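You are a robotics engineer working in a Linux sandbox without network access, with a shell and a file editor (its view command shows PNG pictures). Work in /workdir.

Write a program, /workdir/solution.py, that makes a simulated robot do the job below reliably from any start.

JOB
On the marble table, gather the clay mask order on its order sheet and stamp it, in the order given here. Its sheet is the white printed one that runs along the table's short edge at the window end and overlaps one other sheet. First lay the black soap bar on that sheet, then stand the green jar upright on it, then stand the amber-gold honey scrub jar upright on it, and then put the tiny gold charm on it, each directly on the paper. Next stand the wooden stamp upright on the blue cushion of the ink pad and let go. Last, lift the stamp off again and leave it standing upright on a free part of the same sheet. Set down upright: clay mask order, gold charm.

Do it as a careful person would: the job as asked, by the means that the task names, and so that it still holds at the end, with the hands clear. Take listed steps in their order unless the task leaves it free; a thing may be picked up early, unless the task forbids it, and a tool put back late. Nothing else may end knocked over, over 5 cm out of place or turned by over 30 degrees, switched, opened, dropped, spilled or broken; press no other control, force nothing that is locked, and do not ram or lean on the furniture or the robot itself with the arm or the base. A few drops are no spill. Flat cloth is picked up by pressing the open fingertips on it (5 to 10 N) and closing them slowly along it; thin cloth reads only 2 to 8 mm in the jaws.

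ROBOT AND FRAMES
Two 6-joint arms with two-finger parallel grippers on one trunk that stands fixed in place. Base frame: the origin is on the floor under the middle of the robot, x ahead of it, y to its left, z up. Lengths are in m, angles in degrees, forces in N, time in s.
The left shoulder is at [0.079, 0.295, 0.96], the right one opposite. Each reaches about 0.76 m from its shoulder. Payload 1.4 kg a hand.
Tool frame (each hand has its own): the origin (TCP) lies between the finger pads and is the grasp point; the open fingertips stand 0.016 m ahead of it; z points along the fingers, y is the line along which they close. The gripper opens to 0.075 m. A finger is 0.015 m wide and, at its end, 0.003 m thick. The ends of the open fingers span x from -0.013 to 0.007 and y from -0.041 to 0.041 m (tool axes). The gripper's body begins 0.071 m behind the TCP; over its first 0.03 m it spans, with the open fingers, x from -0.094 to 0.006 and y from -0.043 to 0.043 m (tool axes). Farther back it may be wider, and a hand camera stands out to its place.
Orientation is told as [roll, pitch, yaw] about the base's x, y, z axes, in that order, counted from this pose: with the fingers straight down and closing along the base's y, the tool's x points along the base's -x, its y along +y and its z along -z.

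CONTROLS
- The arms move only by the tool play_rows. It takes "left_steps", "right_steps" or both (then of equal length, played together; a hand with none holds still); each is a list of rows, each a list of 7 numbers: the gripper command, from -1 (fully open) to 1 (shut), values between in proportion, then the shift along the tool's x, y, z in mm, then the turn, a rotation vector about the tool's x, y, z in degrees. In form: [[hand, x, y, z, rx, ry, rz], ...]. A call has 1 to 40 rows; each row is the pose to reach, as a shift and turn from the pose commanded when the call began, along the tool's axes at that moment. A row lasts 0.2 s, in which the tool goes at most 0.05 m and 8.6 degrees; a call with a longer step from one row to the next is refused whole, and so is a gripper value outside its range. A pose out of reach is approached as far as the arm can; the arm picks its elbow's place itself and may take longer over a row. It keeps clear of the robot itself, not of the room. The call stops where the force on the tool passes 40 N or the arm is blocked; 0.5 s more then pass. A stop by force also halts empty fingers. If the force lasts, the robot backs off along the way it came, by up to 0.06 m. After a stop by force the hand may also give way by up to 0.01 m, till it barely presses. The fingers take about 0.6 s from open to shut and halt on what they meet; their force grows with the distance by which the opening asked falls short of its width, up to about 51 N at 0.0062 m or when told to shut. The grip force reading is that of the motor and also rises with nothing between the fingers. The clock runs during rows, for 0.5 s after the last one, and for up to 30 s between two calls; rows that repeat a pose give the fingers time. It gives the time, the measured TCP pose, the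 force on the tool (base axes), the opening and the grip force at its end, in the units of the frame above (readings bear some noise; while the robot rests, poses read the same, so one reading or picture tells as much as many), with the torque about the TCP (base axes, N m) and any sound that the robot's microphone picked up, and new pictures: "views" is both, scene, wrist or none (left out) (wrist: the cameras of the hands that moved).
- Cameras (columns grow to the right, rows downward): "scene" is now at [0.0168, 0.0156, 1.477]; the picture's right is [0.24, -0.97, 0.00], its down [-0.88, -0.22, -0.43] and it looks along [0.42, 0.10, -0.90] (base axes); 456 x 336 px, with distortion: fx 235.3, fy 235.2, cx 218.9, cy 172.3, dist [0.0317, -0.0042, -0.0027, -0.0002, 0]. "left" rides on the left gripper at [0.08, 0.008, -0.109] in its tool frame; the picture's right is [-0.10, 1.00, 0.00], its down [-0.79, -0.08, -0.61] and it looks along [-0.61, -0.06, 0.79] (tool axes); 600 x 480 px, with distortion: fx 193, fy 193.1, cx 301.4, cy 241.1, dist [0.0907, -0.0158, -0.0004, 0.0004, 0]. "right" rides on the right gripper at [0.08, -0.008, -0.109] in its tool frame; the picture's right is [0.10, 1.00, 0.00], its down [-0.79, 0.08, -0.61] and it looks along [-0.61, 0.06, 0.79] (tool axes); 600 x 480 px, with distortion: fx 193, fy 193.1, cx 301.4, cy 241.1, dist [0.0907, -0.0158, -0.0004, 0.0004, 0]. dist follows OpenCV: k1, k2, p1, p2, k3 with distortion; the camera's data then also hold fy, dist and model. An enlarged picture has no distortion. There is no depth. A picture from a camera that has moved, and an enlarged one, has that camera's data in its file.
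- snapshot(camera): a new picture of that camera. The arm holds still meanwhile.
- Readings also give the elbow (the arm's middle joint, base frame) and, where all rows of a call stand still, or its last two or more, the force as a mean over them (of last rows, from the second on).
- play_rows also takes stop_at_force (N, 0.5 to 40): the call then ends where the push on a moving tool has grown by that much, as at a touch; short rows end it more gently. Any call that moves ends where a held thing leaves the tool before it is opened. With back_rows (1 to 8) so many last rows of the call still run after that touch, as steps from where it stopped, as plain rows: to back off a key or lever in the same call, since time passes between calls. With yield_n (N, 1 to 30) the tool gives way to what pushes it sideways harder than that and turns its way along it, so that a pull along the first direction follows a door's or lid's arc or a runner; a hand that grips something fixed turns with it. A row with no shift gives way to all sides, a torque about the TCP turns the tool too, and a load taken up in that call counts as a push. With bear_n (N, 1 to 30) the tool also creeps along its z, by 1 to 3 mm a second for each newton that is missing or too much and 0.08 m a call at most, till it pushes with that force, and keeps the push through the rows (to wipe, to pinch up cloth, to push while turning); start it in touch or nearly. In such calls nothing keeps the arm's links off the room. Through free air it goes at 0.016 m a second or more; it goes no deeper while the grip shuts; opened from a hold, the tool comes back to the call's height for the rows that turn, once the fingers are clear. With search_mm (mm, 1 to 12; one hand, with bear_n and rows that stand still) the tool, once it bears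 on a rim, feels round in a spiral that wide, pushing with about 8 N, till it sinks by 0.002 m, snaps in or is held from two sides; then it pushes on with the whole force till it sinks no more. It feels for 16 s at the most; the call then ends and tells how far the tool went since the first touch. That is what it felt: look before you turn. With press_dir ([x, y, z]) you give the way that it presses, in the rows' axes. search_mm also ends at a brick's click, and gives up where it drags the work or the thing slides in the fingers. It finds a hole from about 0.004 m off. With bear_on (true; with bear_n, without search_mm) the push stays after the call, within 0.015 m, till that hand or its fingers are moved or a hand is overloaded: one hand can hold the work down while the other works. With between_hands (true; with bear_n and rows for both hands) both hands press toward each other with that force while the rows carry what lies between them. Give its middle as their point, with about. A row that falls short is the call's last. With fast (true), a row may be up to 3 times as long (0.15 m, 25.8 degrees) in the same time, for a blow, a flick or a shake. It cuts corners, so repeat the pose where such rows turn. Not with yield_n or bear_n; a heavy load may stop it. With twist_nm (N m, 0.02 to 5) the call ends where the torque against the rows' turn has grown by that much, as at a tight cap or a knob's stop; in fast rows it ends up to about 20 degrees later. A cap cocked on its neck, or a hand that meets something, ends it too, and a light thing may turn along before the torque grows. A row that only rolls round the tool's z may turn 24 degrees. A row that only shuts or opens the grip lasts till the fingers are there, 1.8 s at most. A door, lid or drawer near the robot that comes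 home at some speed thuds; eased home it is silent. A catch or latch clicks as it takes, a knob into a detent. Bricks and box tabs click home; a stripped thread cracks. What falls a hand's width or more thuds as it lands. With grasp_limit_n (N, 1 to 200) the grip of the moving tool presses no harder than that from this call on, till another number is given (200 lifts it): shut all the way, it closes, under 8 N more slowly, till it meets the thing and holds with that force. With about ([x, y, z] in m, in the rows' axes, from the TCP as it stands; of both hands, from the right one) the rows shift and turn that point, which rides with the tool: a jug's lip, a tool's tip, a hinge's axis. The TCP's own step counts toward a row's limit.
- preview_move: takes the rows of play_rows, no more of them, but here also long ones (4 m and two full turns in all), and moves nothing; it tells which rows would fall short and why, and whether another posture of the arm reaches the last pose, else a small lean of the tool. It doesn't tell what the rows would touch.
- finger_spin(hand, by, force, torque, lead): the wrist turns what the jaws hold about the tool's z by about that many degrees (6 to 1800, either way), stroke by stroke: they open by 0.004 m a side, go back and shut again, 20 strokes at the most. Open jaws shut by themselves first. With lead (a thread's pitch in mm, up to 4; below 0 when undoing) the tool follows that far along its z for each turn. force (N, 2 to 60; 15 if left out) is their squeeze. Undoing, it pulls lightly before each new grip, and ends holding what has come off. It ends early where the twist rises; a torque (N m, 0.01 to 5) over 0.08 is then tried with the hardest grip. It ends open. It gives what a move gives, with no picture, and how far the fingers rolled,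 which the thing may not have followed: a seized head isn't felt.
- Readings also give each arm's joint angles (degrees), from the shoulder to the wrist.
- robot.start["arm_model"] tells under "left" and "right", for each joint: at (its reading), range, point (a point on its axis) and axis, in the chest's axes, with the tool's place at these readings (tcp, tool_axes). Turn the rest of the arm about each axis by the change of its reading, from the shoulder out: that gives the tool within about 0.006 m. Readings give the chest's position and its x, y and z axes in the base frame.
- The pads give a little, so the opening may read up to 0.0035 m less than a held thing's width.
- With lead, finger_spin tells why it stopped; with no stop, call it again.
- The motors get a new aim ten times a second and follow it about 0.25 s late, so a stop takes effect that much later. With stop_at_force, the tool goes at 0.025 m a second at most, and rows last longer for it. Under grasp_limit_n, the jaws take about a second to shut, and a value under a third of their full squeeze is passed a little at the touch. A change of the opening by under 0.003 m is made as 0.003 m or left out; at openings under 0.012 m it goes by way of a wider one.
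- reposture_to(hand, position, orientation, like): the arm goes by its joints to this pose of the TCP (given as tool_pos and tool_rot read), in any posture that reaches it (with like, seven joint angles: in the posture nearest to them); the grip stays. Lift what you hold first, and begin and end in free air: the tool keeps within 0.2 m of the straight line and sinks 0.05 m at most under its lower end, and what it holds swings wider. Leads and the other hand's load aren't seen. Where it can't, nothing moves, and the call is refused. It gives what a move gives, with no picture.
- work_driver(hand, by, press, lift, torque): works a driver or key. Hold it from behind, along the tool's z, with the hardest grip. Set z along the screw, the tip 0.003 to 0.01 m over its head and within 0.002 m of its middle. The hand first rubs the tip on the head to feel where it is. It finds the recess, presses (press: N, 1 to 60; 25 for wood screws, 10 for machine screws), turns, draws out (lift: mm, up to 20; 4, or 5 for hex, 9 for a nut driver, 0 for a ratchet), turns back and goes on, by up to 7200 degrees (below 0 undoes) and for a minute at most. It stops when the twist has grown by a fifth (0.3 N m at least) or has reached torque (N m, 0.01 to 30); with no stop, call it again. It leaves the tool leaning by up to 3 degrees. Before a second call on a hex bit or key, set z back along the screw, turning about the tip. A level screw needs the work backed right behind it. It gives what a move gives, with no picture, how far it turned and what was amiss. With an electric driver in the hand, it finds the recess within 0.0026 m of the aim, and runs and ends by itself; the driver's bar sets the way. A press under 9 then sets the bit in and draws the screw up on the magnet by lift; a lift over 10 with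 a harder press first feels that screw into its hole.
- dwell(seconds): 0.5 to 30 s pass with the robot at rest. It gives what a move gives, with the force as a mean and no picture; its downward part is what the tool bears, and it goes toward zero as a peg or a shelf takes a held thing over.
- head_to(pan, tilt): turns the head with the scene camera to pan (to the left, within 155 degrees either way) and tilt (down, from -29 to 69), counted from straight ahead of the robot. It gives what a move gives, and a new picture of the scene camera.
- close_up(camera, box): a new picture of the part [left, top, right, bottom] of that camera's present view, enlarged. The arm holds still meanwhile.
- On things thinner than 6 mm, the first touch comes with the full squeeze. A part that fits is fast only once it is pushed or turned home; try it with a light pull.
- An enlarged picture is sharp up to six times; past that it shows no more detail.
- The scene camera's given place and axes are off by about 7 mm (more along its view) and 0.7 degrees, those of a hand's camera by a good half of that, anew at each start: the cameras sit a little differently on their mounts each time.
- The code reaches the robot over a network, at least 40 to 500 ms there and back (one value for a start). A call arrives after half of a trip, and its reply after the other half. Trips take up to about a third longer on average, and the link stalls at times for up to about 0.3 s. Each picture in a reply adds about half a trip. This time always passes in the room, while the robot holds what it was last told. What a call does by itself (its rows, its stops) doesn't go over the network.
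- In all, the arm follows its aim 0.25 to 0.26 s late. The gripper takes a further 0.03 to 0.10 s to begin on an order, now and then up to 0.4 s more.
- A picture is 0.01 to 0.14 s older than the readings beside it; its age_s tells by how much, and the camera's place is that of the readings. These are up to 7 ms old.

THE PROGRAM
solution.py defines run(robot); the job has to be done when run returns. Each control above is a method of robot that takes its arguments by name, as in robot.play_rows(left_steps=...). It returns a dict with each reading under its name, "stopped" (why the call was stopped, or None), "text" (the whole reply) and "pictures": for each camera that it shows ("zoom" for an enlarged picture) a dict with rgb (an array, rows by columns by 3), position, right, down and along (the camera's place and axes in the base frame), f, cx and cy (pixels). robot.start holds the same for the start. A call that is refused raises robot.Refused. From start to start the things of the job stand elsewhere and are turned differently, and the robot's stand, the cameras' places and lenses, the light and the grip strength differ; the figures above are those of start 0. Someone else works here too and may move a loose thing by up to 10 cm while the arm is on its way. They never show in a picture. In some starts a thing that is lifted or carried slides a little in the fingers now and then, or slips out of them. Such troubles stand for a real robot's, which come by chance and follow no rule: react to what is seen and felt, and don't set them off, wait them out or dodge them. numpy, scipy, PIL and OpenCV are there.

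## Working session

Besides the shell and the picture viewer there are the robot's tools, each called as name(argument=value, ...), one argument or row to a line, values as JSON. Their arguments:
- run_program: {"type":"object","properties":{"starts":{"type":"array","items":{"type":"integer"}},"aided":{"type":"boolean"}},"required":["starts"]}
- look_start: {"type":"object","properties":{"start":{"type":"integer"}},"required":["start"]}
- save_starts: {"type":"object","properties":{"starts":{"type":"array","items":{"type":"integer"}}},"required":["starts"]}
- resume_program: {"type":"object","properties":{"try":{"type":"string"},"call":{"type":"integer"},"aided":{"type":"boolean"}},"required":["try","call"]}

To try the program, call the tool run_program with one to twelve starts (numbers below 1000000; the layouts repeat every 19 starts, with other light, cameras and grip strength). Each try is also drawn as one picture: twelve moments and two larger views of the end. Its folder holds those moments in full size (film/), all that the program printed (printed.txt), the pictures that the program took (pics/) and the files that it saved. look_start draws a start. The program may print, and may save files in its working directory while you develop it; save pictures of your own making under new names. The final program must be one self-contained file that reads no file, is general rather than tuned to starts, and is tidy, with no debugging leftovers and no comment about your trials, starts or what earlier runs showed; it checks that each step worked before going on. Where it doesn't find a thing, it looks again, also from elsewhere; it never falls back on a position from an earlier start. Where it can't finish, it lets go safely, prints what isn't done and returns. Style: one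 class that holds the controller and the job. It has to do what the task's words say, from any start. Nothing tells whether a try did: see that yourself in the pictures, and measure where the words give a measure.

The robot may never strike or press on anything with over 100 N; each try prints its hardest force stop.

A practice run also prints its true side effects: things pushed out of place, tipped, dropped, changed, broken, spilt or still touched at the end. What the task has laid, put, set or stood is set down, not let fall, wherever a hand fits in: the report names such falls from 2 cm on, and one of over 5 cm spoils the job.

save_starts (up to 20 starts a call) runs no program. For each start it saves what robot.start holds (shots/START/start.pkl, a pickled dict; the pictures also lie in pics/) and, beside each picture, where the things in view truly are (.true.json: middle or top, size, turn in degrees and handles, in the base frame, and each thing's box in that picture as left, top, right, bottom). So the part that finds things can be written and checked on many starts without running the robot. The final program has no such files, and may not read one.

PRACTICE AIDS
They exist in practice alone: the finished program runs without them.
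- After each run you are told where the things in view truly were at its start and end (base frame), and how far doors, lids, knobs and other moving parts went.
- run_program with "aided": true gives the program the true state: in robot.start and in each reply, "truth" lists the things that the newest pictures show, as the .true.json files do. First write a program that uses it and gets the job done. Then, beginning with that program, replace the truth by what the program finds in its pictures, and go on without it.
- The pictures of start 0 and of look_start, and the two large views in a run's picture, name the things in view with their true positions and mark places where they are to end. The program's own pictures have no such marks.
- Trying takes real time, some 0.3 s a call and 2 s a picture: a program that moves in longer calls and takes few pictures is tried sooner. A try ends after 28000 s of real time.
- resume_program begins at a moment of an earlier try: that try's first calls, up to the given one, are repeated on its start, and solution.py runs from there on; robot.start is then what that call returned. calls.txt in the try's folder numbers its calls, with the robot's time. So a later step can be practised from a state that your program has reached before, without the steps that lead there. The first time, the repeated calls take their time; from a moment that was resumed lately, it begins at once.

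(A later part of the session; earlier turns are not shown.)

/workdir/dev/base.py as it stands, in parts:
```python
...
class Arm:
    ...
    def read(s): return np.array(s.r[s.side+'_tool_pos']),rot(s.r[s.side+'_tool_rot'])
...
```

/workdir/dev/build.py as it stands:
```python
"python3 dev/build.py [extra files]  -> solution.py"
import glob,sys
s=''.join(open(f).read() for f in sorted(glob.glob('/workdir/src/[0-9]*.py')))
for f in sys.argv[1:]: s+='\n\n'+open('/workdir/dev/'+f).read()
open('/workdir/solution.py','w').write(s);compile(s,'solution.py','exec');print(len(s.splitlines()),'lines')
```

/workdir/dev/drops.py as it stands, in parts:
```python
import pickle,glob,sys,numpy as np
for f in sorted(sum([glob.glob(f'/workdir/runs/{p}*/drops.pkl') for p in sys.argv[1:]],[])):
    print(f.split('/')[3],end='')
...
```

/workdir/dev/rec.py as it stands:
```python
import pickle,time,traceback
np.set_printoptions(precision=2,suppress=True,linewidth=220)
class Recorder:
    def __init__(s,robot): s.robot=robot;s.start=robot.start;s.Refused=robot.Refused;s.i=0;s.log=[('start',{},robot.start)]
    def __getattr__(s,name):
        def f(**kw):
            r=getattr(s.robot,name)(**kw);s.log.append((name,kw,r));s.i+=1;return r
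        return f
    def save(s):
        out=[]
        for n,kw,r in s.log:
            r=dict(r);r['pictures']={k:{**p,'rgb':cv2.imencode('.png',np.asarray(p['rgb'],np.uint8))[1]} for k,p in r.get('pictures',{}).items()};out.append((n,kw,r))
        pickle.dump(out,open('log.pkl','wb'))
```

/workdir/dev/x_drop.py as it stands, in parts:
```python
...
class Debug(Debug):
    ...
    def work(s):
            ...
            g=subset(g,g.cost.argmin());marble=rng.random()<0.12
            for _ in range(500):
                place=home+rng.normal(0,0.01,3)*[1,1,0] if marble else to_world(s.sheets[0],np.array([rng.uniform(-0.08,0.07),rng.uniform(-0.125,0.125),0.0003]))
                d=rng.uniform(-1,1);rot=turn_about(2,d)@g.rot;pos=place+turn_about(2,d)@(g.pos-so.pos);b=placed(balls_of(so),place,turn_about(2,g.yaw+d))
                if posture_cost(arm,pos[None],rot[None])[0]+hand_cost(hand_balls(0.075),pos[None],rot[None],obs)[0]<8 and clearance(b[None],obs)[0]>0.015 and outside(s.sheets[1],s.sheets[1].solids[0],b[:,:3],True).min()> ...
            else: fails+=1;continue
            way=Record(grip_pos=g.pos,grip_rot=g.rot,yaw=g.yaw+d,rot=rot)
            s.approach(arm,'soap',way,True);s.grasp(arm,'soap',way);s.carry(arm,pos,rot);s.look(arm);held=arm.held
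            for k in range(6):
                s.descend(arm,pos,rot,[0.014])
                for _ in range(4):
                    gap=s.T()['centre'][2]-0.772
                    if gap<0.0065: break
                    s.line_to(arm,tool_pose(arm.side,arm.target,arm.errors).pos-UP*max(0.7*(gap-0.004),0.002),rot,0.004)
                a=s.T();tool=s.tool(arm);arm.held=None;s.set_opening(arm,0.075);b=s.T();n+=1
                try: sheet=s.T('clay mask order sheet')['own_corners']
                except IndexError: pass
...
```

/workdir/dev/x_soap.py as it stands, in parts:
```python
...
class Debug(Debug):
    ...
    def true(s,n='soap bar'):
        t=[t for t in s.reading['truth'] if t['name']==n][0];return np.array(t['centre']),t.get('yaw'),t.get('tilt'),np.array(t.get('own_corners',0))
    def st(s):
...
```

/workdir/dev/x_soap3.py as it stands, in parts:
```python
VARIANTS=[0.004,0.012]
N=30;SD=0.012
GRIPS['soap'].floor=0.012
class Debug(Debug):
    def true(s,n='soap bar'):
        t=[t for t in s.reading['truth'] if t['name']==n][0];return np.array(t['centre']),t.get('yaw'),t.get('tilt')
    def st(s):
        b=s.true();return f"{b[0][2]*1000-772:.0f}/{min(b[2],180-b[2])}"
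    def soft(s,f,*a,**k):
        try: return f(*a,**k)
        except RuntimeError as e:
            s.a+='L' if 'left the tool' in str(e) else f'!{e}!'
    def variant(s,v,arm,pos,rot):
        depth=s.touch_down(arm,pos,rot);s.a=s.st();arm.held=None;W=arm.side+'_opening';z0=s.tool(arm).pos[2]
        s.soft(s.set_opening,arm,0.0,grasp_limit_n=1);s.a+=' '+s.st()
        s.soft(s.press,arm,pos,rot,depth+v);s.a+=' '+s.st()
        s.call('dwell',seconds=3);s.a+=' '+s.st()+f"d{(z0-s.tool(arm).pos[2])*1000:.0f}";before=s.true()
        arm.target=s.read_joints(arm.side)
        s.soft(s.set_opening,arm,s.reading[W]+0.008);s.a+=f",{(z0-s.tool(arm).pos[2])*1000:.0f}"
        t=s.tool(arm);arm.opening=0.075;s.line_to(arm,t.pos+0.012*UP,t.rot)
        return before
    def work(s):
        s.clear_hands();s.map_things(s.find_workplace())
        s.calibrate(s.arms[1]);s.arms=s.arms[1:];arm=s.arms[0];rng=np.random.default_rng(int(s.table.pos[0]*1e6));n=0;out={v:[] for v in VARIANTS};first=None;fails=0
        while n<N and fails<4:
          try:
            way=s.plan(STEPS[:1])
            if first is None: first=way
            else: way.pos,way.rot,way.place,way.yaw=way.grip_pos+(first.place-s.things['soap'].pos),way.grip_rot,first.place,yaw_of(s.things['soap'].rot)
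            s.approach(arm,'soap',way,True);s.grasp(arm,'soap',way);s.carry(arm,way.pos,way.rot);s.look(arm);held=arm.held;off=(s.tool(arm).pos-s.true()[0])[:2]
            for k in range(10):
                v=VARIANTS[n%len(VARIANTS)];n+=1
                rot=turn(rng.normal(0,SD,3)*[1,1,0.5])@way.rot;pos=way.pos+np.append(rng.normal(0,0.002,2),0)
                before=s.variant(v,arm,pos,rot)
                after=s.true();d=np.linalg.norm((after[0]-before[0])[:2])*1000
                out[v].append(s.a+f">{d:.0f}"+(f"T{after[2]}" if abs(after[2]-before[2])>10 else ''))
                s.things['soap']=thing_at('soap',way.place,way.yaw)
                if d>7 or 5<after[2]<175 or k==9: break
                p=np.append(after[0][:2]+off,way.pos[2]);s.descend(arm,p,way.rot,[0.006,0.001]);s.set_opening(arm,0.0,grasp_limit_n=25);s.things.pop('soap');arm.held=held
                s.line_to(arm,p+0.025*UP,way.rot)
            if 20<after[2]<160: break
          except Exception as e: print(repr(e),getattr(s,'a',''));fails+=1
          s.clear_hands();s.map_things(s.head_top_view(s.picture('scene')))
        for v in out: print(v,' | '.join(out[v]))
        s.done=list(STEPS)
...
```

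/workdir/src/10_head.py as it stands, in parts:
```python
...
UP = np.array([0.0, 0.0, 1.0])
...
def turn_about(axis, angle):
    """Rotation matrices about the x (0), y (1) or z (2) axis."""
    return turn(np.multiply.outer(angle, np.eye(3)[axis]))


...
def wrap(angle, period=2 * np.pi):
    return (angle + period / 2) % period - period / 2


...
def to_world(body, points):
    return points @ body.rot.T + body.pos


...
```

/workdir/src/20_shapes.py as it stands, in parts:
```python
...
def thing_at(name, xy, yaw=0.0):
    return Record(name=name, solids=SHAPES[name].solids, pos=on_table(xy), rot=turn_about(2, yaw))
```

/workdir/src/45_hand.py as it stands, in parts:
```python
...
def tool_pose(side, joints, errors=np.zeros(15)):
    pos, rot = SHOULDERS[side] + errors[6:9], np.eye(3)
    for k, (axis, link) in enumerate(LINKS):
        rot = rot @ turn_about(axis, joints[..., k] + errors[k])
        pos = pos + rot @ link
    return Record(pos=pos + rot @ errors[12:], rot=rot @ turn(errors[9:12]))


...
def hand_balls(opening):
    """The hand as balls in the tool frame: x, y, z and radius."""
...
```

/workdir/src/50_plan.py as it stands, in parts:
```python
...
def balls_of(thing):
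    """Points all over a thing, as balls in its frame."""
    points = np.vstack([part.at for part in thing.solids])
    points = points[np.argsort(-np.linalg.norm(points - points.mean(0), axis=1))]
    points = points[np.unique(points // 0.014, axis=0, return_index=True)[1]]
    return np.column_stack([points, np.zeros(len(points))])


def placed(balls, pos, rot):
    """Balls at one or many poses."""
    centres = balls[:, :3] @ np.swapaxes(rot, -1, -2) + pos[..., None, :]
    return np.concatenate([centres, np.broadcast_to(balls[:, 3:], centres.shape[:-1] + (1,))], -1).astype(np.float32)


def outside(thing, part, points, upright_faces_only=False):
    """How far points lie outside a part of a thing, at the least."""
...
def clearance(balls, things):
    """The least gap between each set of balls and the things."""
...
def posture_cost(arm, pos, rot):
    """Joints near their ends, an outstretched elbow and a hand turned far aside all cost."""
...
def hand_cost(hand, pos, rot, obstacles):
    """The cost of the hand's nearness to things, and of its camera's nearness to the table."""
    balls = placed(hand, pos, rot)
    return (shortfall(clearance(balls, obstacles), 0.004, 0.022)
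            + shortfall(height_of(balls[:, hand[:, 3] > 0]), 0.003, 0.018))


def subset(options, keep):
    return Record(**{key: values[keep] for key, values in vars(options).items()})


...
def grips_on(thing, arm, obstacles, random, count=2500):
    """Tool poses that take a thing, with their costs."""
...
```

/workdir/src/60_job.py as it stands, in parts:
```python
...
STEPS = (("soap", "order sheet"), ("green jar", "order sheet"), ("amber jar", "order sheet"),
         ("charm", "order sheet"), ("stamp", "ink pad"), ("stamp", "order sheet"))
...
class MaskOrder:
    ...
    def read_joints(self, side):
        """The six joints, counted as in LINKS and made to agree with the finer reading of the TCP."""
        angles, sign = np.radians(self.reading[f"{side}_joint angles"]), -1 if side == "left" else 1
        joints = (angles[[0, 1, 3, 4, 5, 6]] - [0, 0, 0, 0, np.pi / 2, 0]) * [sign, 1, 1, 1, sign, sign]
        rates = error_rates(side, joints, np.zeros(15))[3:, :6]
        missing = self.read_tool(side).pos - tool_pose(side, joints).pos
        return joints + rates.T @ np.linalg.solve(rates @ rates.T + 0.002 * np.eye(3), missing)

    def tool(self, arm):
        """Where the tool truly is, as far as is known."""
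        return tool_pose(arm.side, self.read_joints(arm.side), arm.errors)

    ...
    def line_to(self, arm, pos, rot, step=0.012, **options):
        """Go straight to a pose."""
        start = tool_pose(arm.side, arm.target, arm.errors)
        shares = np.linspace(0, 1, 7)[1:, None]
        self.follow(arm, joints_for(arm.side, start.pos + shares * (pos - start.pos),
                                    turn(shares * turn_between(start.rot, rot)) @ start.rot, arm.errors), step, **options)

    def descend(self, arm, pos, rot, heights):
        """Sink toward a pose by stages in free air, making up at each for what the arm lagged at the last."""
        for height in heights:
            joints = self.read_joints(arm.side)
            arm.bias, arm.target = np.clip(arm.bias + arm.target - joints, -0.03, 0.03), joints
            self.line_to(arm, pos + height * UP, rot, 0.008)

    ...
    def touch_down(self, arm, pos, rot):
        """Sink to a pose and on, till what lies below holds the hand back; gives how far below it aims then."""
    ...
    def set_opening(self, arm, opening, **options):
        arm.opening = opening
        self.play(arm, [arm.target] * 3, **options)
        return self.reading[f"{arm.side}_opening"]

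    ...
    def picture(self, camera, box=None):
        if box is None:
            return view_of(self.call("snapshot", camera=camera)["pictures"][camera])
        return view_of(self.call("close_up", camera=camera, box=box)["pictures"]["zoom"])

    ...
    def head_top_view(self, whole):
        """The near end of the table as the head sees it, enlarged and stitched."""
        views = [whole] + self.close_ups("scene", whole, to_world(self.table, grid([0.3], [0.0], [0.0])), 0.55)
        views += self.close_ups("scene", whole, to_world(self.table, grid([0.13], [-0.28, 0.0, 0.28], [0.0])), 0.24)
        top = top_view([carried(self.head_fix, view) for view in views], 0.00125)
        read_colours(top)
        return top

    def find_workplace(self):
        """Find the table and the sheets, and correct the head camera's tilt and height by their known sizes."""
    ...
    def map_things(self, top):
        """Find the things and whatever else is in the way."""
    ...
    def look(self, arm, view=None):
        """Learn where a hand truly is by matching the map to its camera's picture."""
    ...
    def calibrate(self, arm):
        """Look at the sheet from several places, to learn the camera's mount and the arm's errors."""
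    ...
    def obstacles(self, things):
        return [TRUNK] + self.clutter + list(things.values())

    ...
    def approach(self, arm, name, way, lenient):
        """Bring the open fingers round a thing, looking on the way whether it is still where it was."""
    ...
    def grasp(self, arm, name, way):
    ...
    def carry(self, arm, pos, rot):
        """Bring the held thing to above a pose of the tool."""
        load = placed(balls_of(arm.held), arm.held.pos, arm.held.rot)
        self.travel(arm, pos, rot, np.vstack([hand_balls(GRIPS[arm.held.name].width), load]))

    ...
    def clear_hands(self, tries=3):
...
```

run_program(
  starts=[29,28,32],
  aided=true,
)

```text
start 29: the program ran to its end; ended at 219 s after 99 calls; force stops 0; side effects: soap bar tipped; soap bar was dropped, not set down; soap bar was let fall 5 cm into its place; picture: runs/036_start29/film.png
truly, at the start (base frame, m): soap bar middle [0.676, -0.276, 0.772], turned -176.0 degrees; clay mask order sheet middle [0.563, 0.021, 0.76], its own corners [[0.536, 0.201, 0.76], [0.385, 0.055, 0.76], [0.591, -0.159, 0.76], [0.742, -0.013, 0.76]], 100% lying open; clay mask jar middle [0.46, -0.092, 0.784], turned -135.0 degrees; scrub jar middle [0.396, -0.028, 0.786], turned -135.0 degrees; rubber stamp middle [0.46, 0.199, 0.798], turned -129.0 degrees; ink pad top [0.268, 0.114, 0.774], turned -98.0 degrees; ink pad middle [0.304, 0.109, 0.768], turned -98.0 degrees; jar lid middle [0.396, -0.028, 0.809], turned -135.0 degrees; jar lid middle [0.46, -0.092, 0.805], turned -135.0 degrees; jar lid middle [0.456, 0.336, 0.807], turned -120.0 degrees; cream jar middle [0.456, 0.336, 0.785], turned -120.0 degrees
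truly, at the end (base frame, m): soap bar middle [0.548, 0.07, 0.772], turned -172.0 degrees; clay mask order sheet middle [0.559, 0.023, 0.76], its own corners [[0.533, 0.203, 0.76], [0.381, 0.058, 0.76], [0.585, -0.157, 0.76], [0.737, -0.013, 0.76]], 100% lying open; clay mask jar middle [0.46, -0.092, 0.784], turned -135.0 degrees; scrub jar middle [0.396, -0.028, 0.786], turned -135.0 degrees; small gold charm middle [0.571, -0.224, 0.769], turned -38.0 degrees; rubber stamp middle [0.46, 0.199, 0.798], turned -129.0 degrees; ink pad top [0.268, 0.114, 0.774], turned -98.0 degrees; jar lid middle [0.456, 0.336, 0.807], turned -120.0 degrees; cream jar middle [0.456, 0.336, 0.785], turned -120.0 degrees; ink pad middle [0.304, 0.109, 0.768], turned -98.0 degrees
RuntimeError('the soap is not where it was') 2/2 1/1 0/0 0/0d1,0
RuntimeError('the soap is not where it was') 2/2 1/1 0/0 0/0d1,0
RuntimeError('the soap is not where it was') 2/2 1/1 0/0 0/0d1,0
RuntimeError('the soap is not where it was') 2/2 1/1 0/0 0/0d1,0
0.004 1/1 1/1 1/1 1/1d2,2>0 | 2/2 1/1 0/0 0/0d1,0>65T180
0.012 1/2 1/1 0/1 0/1d4,3>1

start 28: the program ran to its end; ended at 595 s after 313 calls; force stops 0; side effects: soap bar tipped; picture: runs/036_start28/film.png
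truly, at the start (base frame, m): soap bar middle [0.656, -0.205, 0.772], turned 170.0 degrees; clay mask order sheet middle [0.563, 0.092, 0.76], its own corners [[0.536, 0.271, 0.76], [0.385, 0.126, 0.76], [0.591, -0.088, 0.76], [0.742, 0.058, 0.76]], 100% lying open; clay mask jar middle [0.46, -0.021, 0.784], turned -135.0 degrees; scrub jar middle [0.396, 0.042, 0.786], turned -135.0 degrees; small gold charm middle [0.555, -0.09, 0.769], turned 61.0 degrees; rubber stamp middle [0.367, 0.306, 0.798], turned 80.0 degrees; ink pad top [0.319, 0.156, 0.774], turned 57.0 degrees; jar lid middle [0.396, 0.042, 0.809], turned -135.0 degrees; ink pad middle [0.289, 0.176, 0.768], turned 57.0 degrees; jar lid middle [0.46, -0.021, 0.805], turned -135.0 degrees; jar lid middle [0.456, 0.407, 0.807], turned -120.0 degrees; cream jar middle [0.456, 0.407, 0.785], turned -120.0 degrees
truly, at the end (base frame, m): soap bar middle [0.472, 0.136, 0.772], turned -123.0 degrees; clay mask order sheet middle [0.563, 0.082, 0.76], its own corners [[0.557, 0.264, 0.76], [0.389, 0.138, 0.76], [0.568, -0.099, 0.76], [0.736, 0.027, 0.76]], 100% lying open; clay mask jar middle [0.469, -0.019, 0.784], turned -140.0 degrees; scrub jar middle [0.396, 0.042, 0.786], turned -135.0 degrees; rubber stamp middle [0.367, 0.306, 0.798], turned 80.0 degrees; ink pad top [0.319, 0.156, 0.774], turned 57.0 degrees; jar lid middle [0.456, 0.407, 0.807], turned -120.0 degrees; cream jar middle [0.456, 0.407, 0.785], turned -120.0 degrees; ink pad middle [0.289, 0.176, 0.768], turned 57.0 degrees
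RuntimeError('the right arm stopped: stopped in row 5 (right hand): the arm was blocked (hand on something outside); the commanded pose is now the measured one') 0/0 0/0 0/0 0/0d-2!the right arm stopped: row 1 steps farther than a row can; nothing moved!,-2
RuntimeError('the soap is not where it was') 12/2 8/11 9/12 9/13d-2,-6
RuntimeError('the soap is not where it was') 12/2 8/11 9/12 9/13d-2,-6
RuntimeError('the soap is not where it was') 12/2 8/11 9/12 9/13d-2,-6
0.004 2/2 0/0 0/0 0/0d1,-5>0 | 2/2 0/0 0/0 0/0d2,-0>82 | 0/0 0/0 0/0 0/0d-1,-4>0 | 0/0 0/0 0/0 0/0d-1,-4>0 | 0/0 0/0 0/0 0/0d1,-6>0 | 0/0 0/0 0/0 0/0d-1,-5>0 | 1/1 0/0 2/4 2/4d1,1>42T180 | 0/0 0/0 0/0 0/0d-0,-4>0
0.012 2/2 1/1 1/2 1/2d2,-0>0 | 23/2 24/3 28/4 29/4d-4,-8>0 | 0/0 0/0 0/0 0/0d-3,-7>0 | 0/0 0/0 0/0 0/0d-3!the right arm stopped: row 1 steps farther than a row can; nothing moved!,-3>0 | 0/0 0/0!the right arm stopped: stopped in row 6 (right hand): the arm was blocked (hand on something outside); the commanded pose is now the measured one! 0/0 0/0d-20,-20>0 | 0/0 0/0 0/0 0/0d-2!the right arm stopped: row 1 steps farther than a row can; nothing moved!,-2>0 | 10/2 7/9 9/11 9/11d-2,-7>3T180 | 12/2 8/11 9/12 9/13d-2,-6>9T180

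start 32: the program ran to its end; ended at 746 s after 362 calls; force stops 0; side effects: soap bar tipped; soap bar was let fall 4 cm into its place; picture: runs/036_start32/film.png
truly, at the start (base frame, m): soap bar middle [0.638, -0.256, 0.772], turned -93.0 degrees; clay mask order sheet middle [0.563, 0.021, 0.76], its own corners [[0.536, 0.201, 0.76], [0.385, 0.055, 0.76], [0.591, -0.159, 0.76], [0.742, -0.013, 0.76]], 100% lying open; clay mask jar middle [0.46, -0.092, 0.784], turned -135.0 degrees; scrub jar middle [0.396, -0.028, 0.786], turned -135.0 degrees; small gold charm middle [0.542, -0.151, 0.769], turned 60.0 degrees; rubber stamp middle [0.432, 0.158, 0.798], turned -120.0 degrees; ink pad top [0.32, 0.086, 0.774], turned 50.0 degrees; ink pad middle [0.292, 0.109, 0.768], turned 50.0 degrees; jar lid middle [0.396, -0.028, 0.809], turned -135.0 degrees; jar lid middle [0.456, 0.336, 0.807], turned -120.0 degrees; jar lid middle [0.46, -0.092, 0.805], turned -135.0 degrees; cream jar middle [0.456, 0.336, 0.785], turned -120.0 degrees
truly, at the end (base frame, m): soap bar middle [0.611, 0.03, 0.773], turned 114.0 degrees; clay mask order sheet middle [0.561, -0.006, 0.76], its own corners [[0.574, 0.175, 0.76], [0.394, 0.066, 0.76], [0.549, -0.188, 0.76], [0.728, -0.079, 0.76]], 100% lying open; clay mask jar middle [0.46, -0.092, 0.784], turned -135.0 degrees; scrub jar middle [0.396, -0.028, 0.786], turned -135.0 degrees; small gold charm middle [0.523, -0.159, 0.769], turned 78.0 degrees; rubber stamp middle [0.432, 0.158, 0.798], turned -120.0 degrees; ink pad top [0.32, 0.086, 0.774], turned 50.0 degrees; jar lid middle [0.456, 0.336, 0.807], turned -120.0 degrees; cream jar middle [0.456, 0.336, 0.785], turned -120.0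 degrees
RuntimeError('the right arm stopped: stopped in row 4 (right hand): the held thing left the tool; the commanded pose is now the measured one') 1/1 0/0 1/1 3/1d6,4
AttributeError("'NoneType' object has no attribute 'grip_pos'") 2/2 2/1 0/0 0/0d2,2
AttributeError("'NoneType' object has no attribute 'grip_pos'") 2/2 2/1 0/0 0/0d2,2
AttributeError("'NoneType' object has no attribute 'grip_pos'") 2/2 2/1 0/0 0/0d2,2
0.004 1/1 0/0 0/0 0/0d3,2>0 | 2/2 0/0 0/0 0/0d2,-1>1 | 1/1 1/1 0/1 0/1d1,0>0 | 2/2 1/2 0/0 0/0d3,-1>1 | 1/1 0/0 1/1 1/1d5,5>1 | 1/2 1/2 1/2 1/2d1,-2>0 | 1/2 1/1 0/0 0/0d4,3>0 | 1/1 0/0 1/1 3/1d6,4>21T0 | 1/1 1/1 0/0 0/0d2,0>1 | 2/2 2/1 0/0 0/0d2,2>95T180
0.012 2/2 0/1 1/2 1/2d2,1>2 | 1/1 0/0 0/1 1/1d3,-1>0 | 1/1 0/1 1/1 1/1d4,1>4 | 0/0 0/0 0/0 0/0d1,-2>3 | 2/3 0/0 0/1 0/1d4,1>2 | 1/1 1/1 0/0 0/0d2,1>0 | 1/1 0/0 0/0 0/0d5,3>7T180 | 4/2 2/2 1/1 1/1d4,2>3 | 1/1 0/0 0/0 0/0d12,12>0
```

```bash
cd /workdir; cat > /tmp/e2.py <<'EOF'
s=open('/workdir/dev/x_soap3.py').read()
i=s.index('    def variant');j=s.index('    def work')
s=s[:i]+'''    def ease(s,arm,left):
        q=s.read_joints(arm.side);gap=np.linalg.norm(tool_pose(arm.side,q).pos-tool_pose(arm.side,arm.target).pos)
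        arm.target=q+(arm.target-q)*min(1,left/gap)
    def variant(s,v,arm,pos,rot):
        depth=s.touch_down(arm,pos,rot);s.a=s.st();arm.held=None;W=arm.side+'_opening';z0=s.tool(arm).pos[2]
        if v=='firm': s.ease(arm,0.005);s.soft(s.set_opening,arm,0.0)
        else: s.soft(s.set_opening,arm,0.0,grasp_limit_n=1)
        s.a+=' '+s.st();before=s.true()
        s.soft(s.set_opening,arm,0.075,grasp_limit_n=200);s.a+=f"d{(z0-s.tool(arm).pos[2])*1000:.0f}"
        s.mid=s.true()
        t=s.tool(arm);arm.target=s.read_joints(arm.side);s.line_to(arm,t.pos+0.012*UP,t.rot)
        if np.linalg.norm(s.true()[0]-s.mid[0])>0.003: s.a+='late'
        return before
'''+s[j:]
s=s.replace("VARIANTS=[0.004,0.012]","VARIANTS=['firm','loose']").replace("floor=0.012","floor=0.008").replace('SD=0.012','SD=0.008').replace('N=30','N=40')
s=s.replace("if d>7 or 5<after[2]<175 or k==9: break","if d>7 or 5<after[2]<175 or k==5: break").replace("for k in range(10)","for k in range(6)")
s=s.replace("except Exception as e: print(repr(e),getattr(s,'a',''));fails+=1","except Exception as e: print(repr(e)[:70]);fails+=2")
open('/workdir/dev/x_soap3.py','w').write(s)
EOF
python3 /tmp/e2.py; python3 dev/build.py rec.py dbg.py x_soap3.py
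```

```text
1479 lines
```

run_program(
  starts=[29,28,32,33],
  aided=true,
)

```text
start 29: the program ran to its end; ended at 106 s after 55 calls; force stops 0; side effects: soap bar tipped; soap bar is still touched; picture: runs/037_start29/film.png
truly, at the start (base frame, m): soap bar middle [0.676, -0.276, 0.772], turned -176.0 degrees; clay mask order sheet middle [0.563, 0.021, 0.76], its own corners [[0.536, 0.201, 0.76], [0.385, 0.055, 0.76], [0.591, -0.159, 0.76], [0.742, -0.013, 0.76]], 100% lying open; clay mask jar middle [0.46, -0.092, 0.784], turned -135.0 degrees; scrub jar middle [0.396, -0.028, 0.786], turned -135.0 degrees; rubber stamp middle [0.46, 0.199, 0.798], turned -129.0 degrees; ink pad top [0.268, 0.114, 0.774], turned -98.0 degrees; ink pad middle [0.304, 0.109, 0.768], turned -98.0 degrees; jar lid middle [0.396, -0.028, 0.809], turned -135.0 degrees; jar lid middle [0.46, -0.092, 0.805], turned -135.0 degrees; jar lid middle [0.456, 0.336, 0.807], turned -120.0 degrees; cream jar middle [0.456, 0.336, 0.785], turned -120.0 degrees
truly, at the end (base frame, m): soap bar middle [0.601, -0.085, 0.789], turned 109.0 degrees; clay mask order sheet middle [0.566, 0.026, 0.76], its own corners [[0.539, 0.205, 0.76], [0.388, 0.06, 0.76], [0.593, -0.154, 0.76], [0.745, -0.009, 0.76]], 100% lying open; clay mask jar middle [0.46, -0.092, 0.784], turned -135.0 degrees; scrub jar middle [0.396, -0.028, 0.786], turned -135.0 degrees; small gold charm middle [0.571, -0.224, 0.769], turned -38.0 degrees; rubber stamp middle [0.46, 0.199, 0.798], turned -129.0 degrees; ink pad top [0.268, 0.114, 0.774], turned -98.0 degrees; jar lid middle [0.46, -0.092, 0.805], turned -135.0 degrees; jar lid middle [0.396, -0.028, 0.809], turned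 -135.0 degrees; bath salts order sheet middle [0.715, 0.09, 0.76], its own corners [[0.681, -0.089, 0.76], [0.894, 0.117, 0.76], [0.749, 0.268, 0.76], [0.535, 0.062, 0.76]], 100% lying open; packed mailer middle [0.855, -0.196, 0.782], turned -135.0 degrees; jar lid middle [0.456, 0.336, 0.807], turned -120.0 degrees; ink pad middle [0.304, 0.109, 0.768], turned -98.0 degrees; cream jar middle [0.456, 0.336, 0.785], turned -120.0 degrees; placemat middle [0.692, 0.329, 0.762], its own corners [[0.608, 0.551, 0.762], [0.544, 0.325, 0.762], [0.62, 0.102, 0.763], [0.817, 0.323, 0.762]], 100% lying open; packed mailer middle [1.004, 0.054, 0.803], turned -135.0 degrees
firm 0/0 0/0d1>0 | 1/2 1/2d-1late>28T126
loose 0/0 0/0d7>1

start 28: the program ran to its end; ended at 70 s after 35 calls; force stops 0; side effects: none; picture: runs/037_start28/film.png
truly, at the start (base frame, m): soap bar middle [0.656, -0.205, 0.772], turned 170.0 degrees; clay mask order sheet middle [0.563, 0.092, 0.76], its own corners [[0.536, 0.271, 0.76], [0.385, 0.126, 0.76], [0.591, -0.088, 0.76], [0.742, 0.058, 0.76]], 100% lying open; clay mask jar middle [0.46, -0.021, 0.784], turned -135.0 degrees; scrub jar middle [0.396, 0.042, 0.786], turned -135.0 degrees; small gold charm middle [0.555, -0.09, 0.769], turned 61.0 degrees; rubber stamp middle [0.367, 0.306, 0.798], turned 80.0 degrees; ink pad top [0.319, 0.156, 0.774], turned 57.0 degrees; jar lid middle [0.396, 0.042, 0.809], turned -135.0 degrees; ink pad middle [0.289, 0.176, 0.768], turned 57.0 degrees; jar lid middle [0.46, -0.021, 0.805], turned -135.0 degrees; jar lid middle [0.456, 0.407, 0.807], turned -120.0 degrees; cream jar middle [0.456, 0.407, 0.785], turned -120.0 degrees
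truly, at the end (base frame, m): soap bar middle [0.726, -0.237, 0.772], turned 168.0 degrees; clay mask order sheet middle [0.563, 0.092, 0.76], its own corners [[0.536, 0.271, 0.76], [0.385, 0.126, 0.76], [0.591, -0.088, 0.76], [0.742, 0.058, 0.76]], 100% lying open; clay mask jar middle [0.46, -0.021, 0.784], turned -135.0 degrees; scrub jar middle [0.396, 0.042, 0.786], turned -135.0 degrees; rubber stamp middle [0.367, 0.306, 0.798], turned 80.0 degrees; ink pad top [0.319, 0.156, 0.774], turned 57.0 degrees; jar lid middle [0.456, 0.407, 0.807], turned -120.0 degrees; cream jar middle [0.456, 0.407, 0.785], turned -120.0 degrees; ink pad middle [0.289, 0.176, 0.768], turned 57.0 degrees
RuntimeError('the soap is not where it was')
RuntimeError('the soap is not where it was')
firm 
loose

start 32: the program ran to its end; ended at 231 s after 113 calls; force stops 0; side effects: soap bar tipped; soap bar was dropped, not set down; soap bar was let fall 5 cm into its place; picture: runs/037_start32/film.png
truly, at the start (base frame, m): soap bar middle [0.638, -0.256, 0.772], turned -93.0 degrees; clay mask order sheet middle [0.563, 0.021, 0.76], its own corners [[0.536, 0.201, 0.76], [0.385, 0.055, 0.76], [0.591, -0.159, 0.76], [0.742, -0.013, 0.76]], 100% lying open; clay mask jar middle [0.46, -0.092, 0.784], turned -135.0 degrees; scrub jar middle [0.396, -0.028, 0.786], turned -135.0 degrees; small gold charm middle [0.542, -0.151, 0.769], turned 60.0 degrees; rubber stamp middle [0.432, 0.158, 0.798], turned -120.0 degrees; ink pad top [0.32, 0.086, 0.774], turned 50.0 degrees; ink pad middle [0.292, 0.109, 0.768], turned 50.0 degrees; jar lid middle [0.396, -0.028, 0.809], turned -135.0 degrees; jar lid middle [0.456, 0.336, 0.807], turned -120.0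 degrees; jar lid middle [0.46, -0.092, 0.805], turned -135.0 degrees; cream jar middle [0.456, 0.336, 0.785], turned -120.0 degrees
truly, at the end (base frame, m): soap bar middle [0.59, 0.016, 0.788], turned 94.0 degrees; clay mask order sheet middle [0.561, 0.008, 0.76], its own corners [[0.563, 0.189, 0.76], [0.39, 0.07, 0.76], [0.558, -0.174, 0.76], [0.731, -0.055, 0.76]], 100% lying open; clay mask jar middle [0.46, -0.092, 0.784], turned -135.0 degrees; scrub jar middle [0.396, -0.028, 0.786], turned -135.0 degrees; small gold charm middle [0.538, -0.153, 0.77], turned 58.0 degrees; rubber stamp middle [0.432, 0.158, 0.798], turned -120.0 degrees; ink pad top [0.32, 0.086, 0.774], turned 50.0 degrees; jar lid middle [0.46, -0.092, 0.805], turned -135.0 degrees; jar lid middle [0.396, -0.028, 0.809], turned -135.0 degrees; bath salts order sheet middle [0.716, 0.092, 0.76], its own corners [[0.684, -0.087, 0.76], [0.896, 0.121, 0.76], [0.749, 0.271, 0.76], [0.537, 0.063, 0.76]], 100% lying open; packed mailer middle [0.855, -0.196, 0.782], turned -135.0 degrees; ink pad middle [0.292, 0.109, 0.768], turned 50.0 degrees; jar lid middle [0.456, 0.336, 0.807], turned -120.0 degrees; cream jar middle [0.456, 0.336, 0.785], turned -120.0 degrees; placemat middle [0.692, 0.329, 0.762], its own corners [[0.608, 0.551, 0.762], [0.544, 0.325, 0.762], [0.62, 0.102, 0.763], [0.817, 0.323, 0.762]], 100% lying open; packed mailer middle [1.004, 0.054, 0.803], turned -135.0 degrees
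firm 0/1 0/1d-1>1 | 2/2 2/2d-1>9T180 | 0/0 0/0d1>1
loose 1/1 1/1d2>0 | 0/0 0/0d4>0 | 1/1 0/0d0>79T90

start 33: the program ran to its end; ended at 256 s after 157 calls; force stops 0; side effects: none; picture: runs/037_start33/film.png
truly, at the start (base frame, m): soap bar middle [0.69, -0.313, 0.772], turned 134.0 degrees; clay mask order sheet middle [0.599, -0.014, 0.76], its own corners [[0.571, 0.165, 0.76], [0.42, 0.02, 0.76], [0.626, -0.194, 0.76], [0.777, -0.048, 0.76]], 100% lying open; clay mask jar middle [0.495, -0.127, 0.784], turned -135.0 degrees; scrub jar middle [0.431, -0.064, 0.786], turned -135.0 degrees; rubber stamp middle [0.416, 0.25, 0.798], turned 125.0 degrees; ink pad top [0.244, 0.153, 0.774], turned -105.0 degrees; ink pad middle [0.279, 0.144, 0.768], turned -105.0 degrees; jar lid middle [0.431, -0.064, 0.809], turned -135.0 degrees; jar lid middle [0.491, 0.301, 0.807], turned -120.0 degrees; cream jar middle [0.491, 0.301, 0.785], turned -120.0 degrees; jar lid middle [0.495, -0.127, 0.805], turned -135.0 degrees
truly, at the end (base frame, m): soap bar middle [0.618, -0.113, 0.772], turned 159.0 degrees; clay mask order sheet middle [0.6, -0.01, 0.76], its own corners [[0.564, 0.168, 0.76], [0.42, 0.015, 0.76], [0.636, -0.189, 0.76], [0.78, -0.036, 0.76]], 100% lying open; clay mask jar middle [0.495, -0.127, 0.784], turned -135.0 degrees; scrub jar middle [0.431, -0.064, 0.786], turned -135.0 degrees; small gold charm middle [0.701, -0.18, 0.769], turned 96.0 degrees; rubber stamp middle [0.416, 0.25, 0.798], turned 125.0 degrees; ink pad top [0.244, 0.153, 0.774], turned -105.0 degrees; jar lid middle [0.491, 0.301, 0.807], turned -120.0 degrees; cream jar middle [0.491, 0.301, 0.785], turned -120.0 degrees; ink pad middle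 [0.279, 0.144, 0.768], turned -105.0 degrees
RuntimeError('the right arm stopped: row 1 steps farther than a row ca
RuntimeError('the right arm stopped: stopped in row 4 (right hand): th
firm 1/1 1/1d-0>0 | 2/0 2/0d2>2 | 2/1 2/1d-1>1 | 1/1 1/1d-0>0 | 2/2 2/3d-1>0
loose 1/1 1/1d0>2 | 3/4 2/3d2>0 | 2/2 1/2d1>0
```

```bash
cd /workdir; cat > dev/x_drop.py <<'EOF'
N=70
class Debug(Debug):
    def T(s,n='soap bar'): return [t for t in s.reading['truth'] if t['name']==n][0]
    def work(s):
        s.clear_hands();s.map_things(s.find_workplace())
        s.calibrate(s.arms[1]);s.arms=s.arms[1:];arm=s.arms[0];rng=np.random.default_rng(int(s.table.pos[0]*1e7));n=0;out=[];fails=0;sheet=None
        while n<N and fails<3:
          try:
            so=s.things.pop('soap');obs=s.obstacles(s.things);s.things['soap']=so
            g=grips_on(so,arm,obs,s.random,2500)
            if not len(g.cost): print('nogrip');break
            g=subset(g,g.cost.argmin())
            def choose(near):
                for _ in range(3000):
                    place=to_world(s.sheets[0],np.array([rng.uniform(-0.085,0.07),rng.uniform(-0.13,0.13),0.0003]));d=rng.uniform(-1.3,1.3)
                    if near and (np.linalg.norm(place-near[0])>0.05 or abs(d-near[1])>0.5): continue
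                    rot=turn_about(2,d)@g.rot;pos=place+turn_about(2,d)@(g.pos-so.pos);b=placed(balls_of(so),place,turn_about(2,g.yaw+d))
                    if posture_cost(arm,pos[None],rot[None])[0]<6 and hand_cost(hand_balls(0.075),pos[None],rot[None],obs)[0]<12 and clearance(b[None],obs)[0]>0.012 and outside(s.sheets[1],s.sheets[1].solids[0],b[:,:3],True).min()>0: return place,d,pos,rot
                raise RuntimeError('no place')
            c=choose(None)
            way=Record(grip_pos=g.pos,grip_rot=g.rot,yaw=g.yaw+c[1],rot=c[3])
            s.approach(arm,'soap',way,True);s.grasp(arm,'soap',way);s.carry(arm,c[2],c[3]);s.look(arm);held=arm.held
            for k in range(14):
                pos,rot=c[2:]
                s.descend(arm,pos,rot,[0.02,0.011])
                for _ in range(4):
                    gap=s.T()['centre'][2]-0.772
                    if gap<0.0065: break
                    s.line_to(arm,tool_pose(arm.side,arm.target,arm.errors).pos-UP*max(0.6*(gap-0.004),0.002),rot,0.004)
                a=s.T();tool=s.tool(arm);arm.held=None;s.set_opening(arm,0.075);b=s.T();n+=1
                try: sheet=s.T('clay mask order sheet')['own_corners']
                except IndexError: pass
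                dist=np.linalg.norm(np.subtract(a['centre'],b['centre'])[:2]);dy=wrap(b['yaw']-a['yaw'],180)
                out.append(dict(a=a,b=b,sheet=sheet,marble=False,k=k,lean=np.degrees(np.arccos(-rot[2,2])),text=s.reading['text']))
                s.things['soap']=thing_at('soap',c[0]+np.subtract(b['centre'],a['centre']),g.yaw+c[1]+np.radians(dy))
                if dist>0.02 or 8<b['tilt']<172 or abs(dy)>15 or k==13 or n>=N: break
                R=turn_about(2,np.radians(dy));p=tool.pos+np.subtract(b['centre'],a['centre']);p[2]=pos[2]
                s.descend(arm,p,R@rot,[0.002]);s.set_opening(arm,0.0,grasp_limit_n=25);arm.held=held;s.things.pop('soap')
                s.line_to(arm,p+0.028*UP,R@rot);c=choose(c)
            if 8<b['tilt']<172: break
          except Exception as e:
            print(repr(e)[:60]);fails+=1
          s.clear_hands();s.map_things(s.head_top_view(s.picture('scene')))
        pickle.dump(out,open('drops.pkl','wb'));print(n)
        s.done=list(STEPS)
def run(robot):
    J=Debug(Recorder(robot));J.run()
EOF
python3 dev/build.py rec.py dbg.py x_drop.py
```

```text
1475 lines
```

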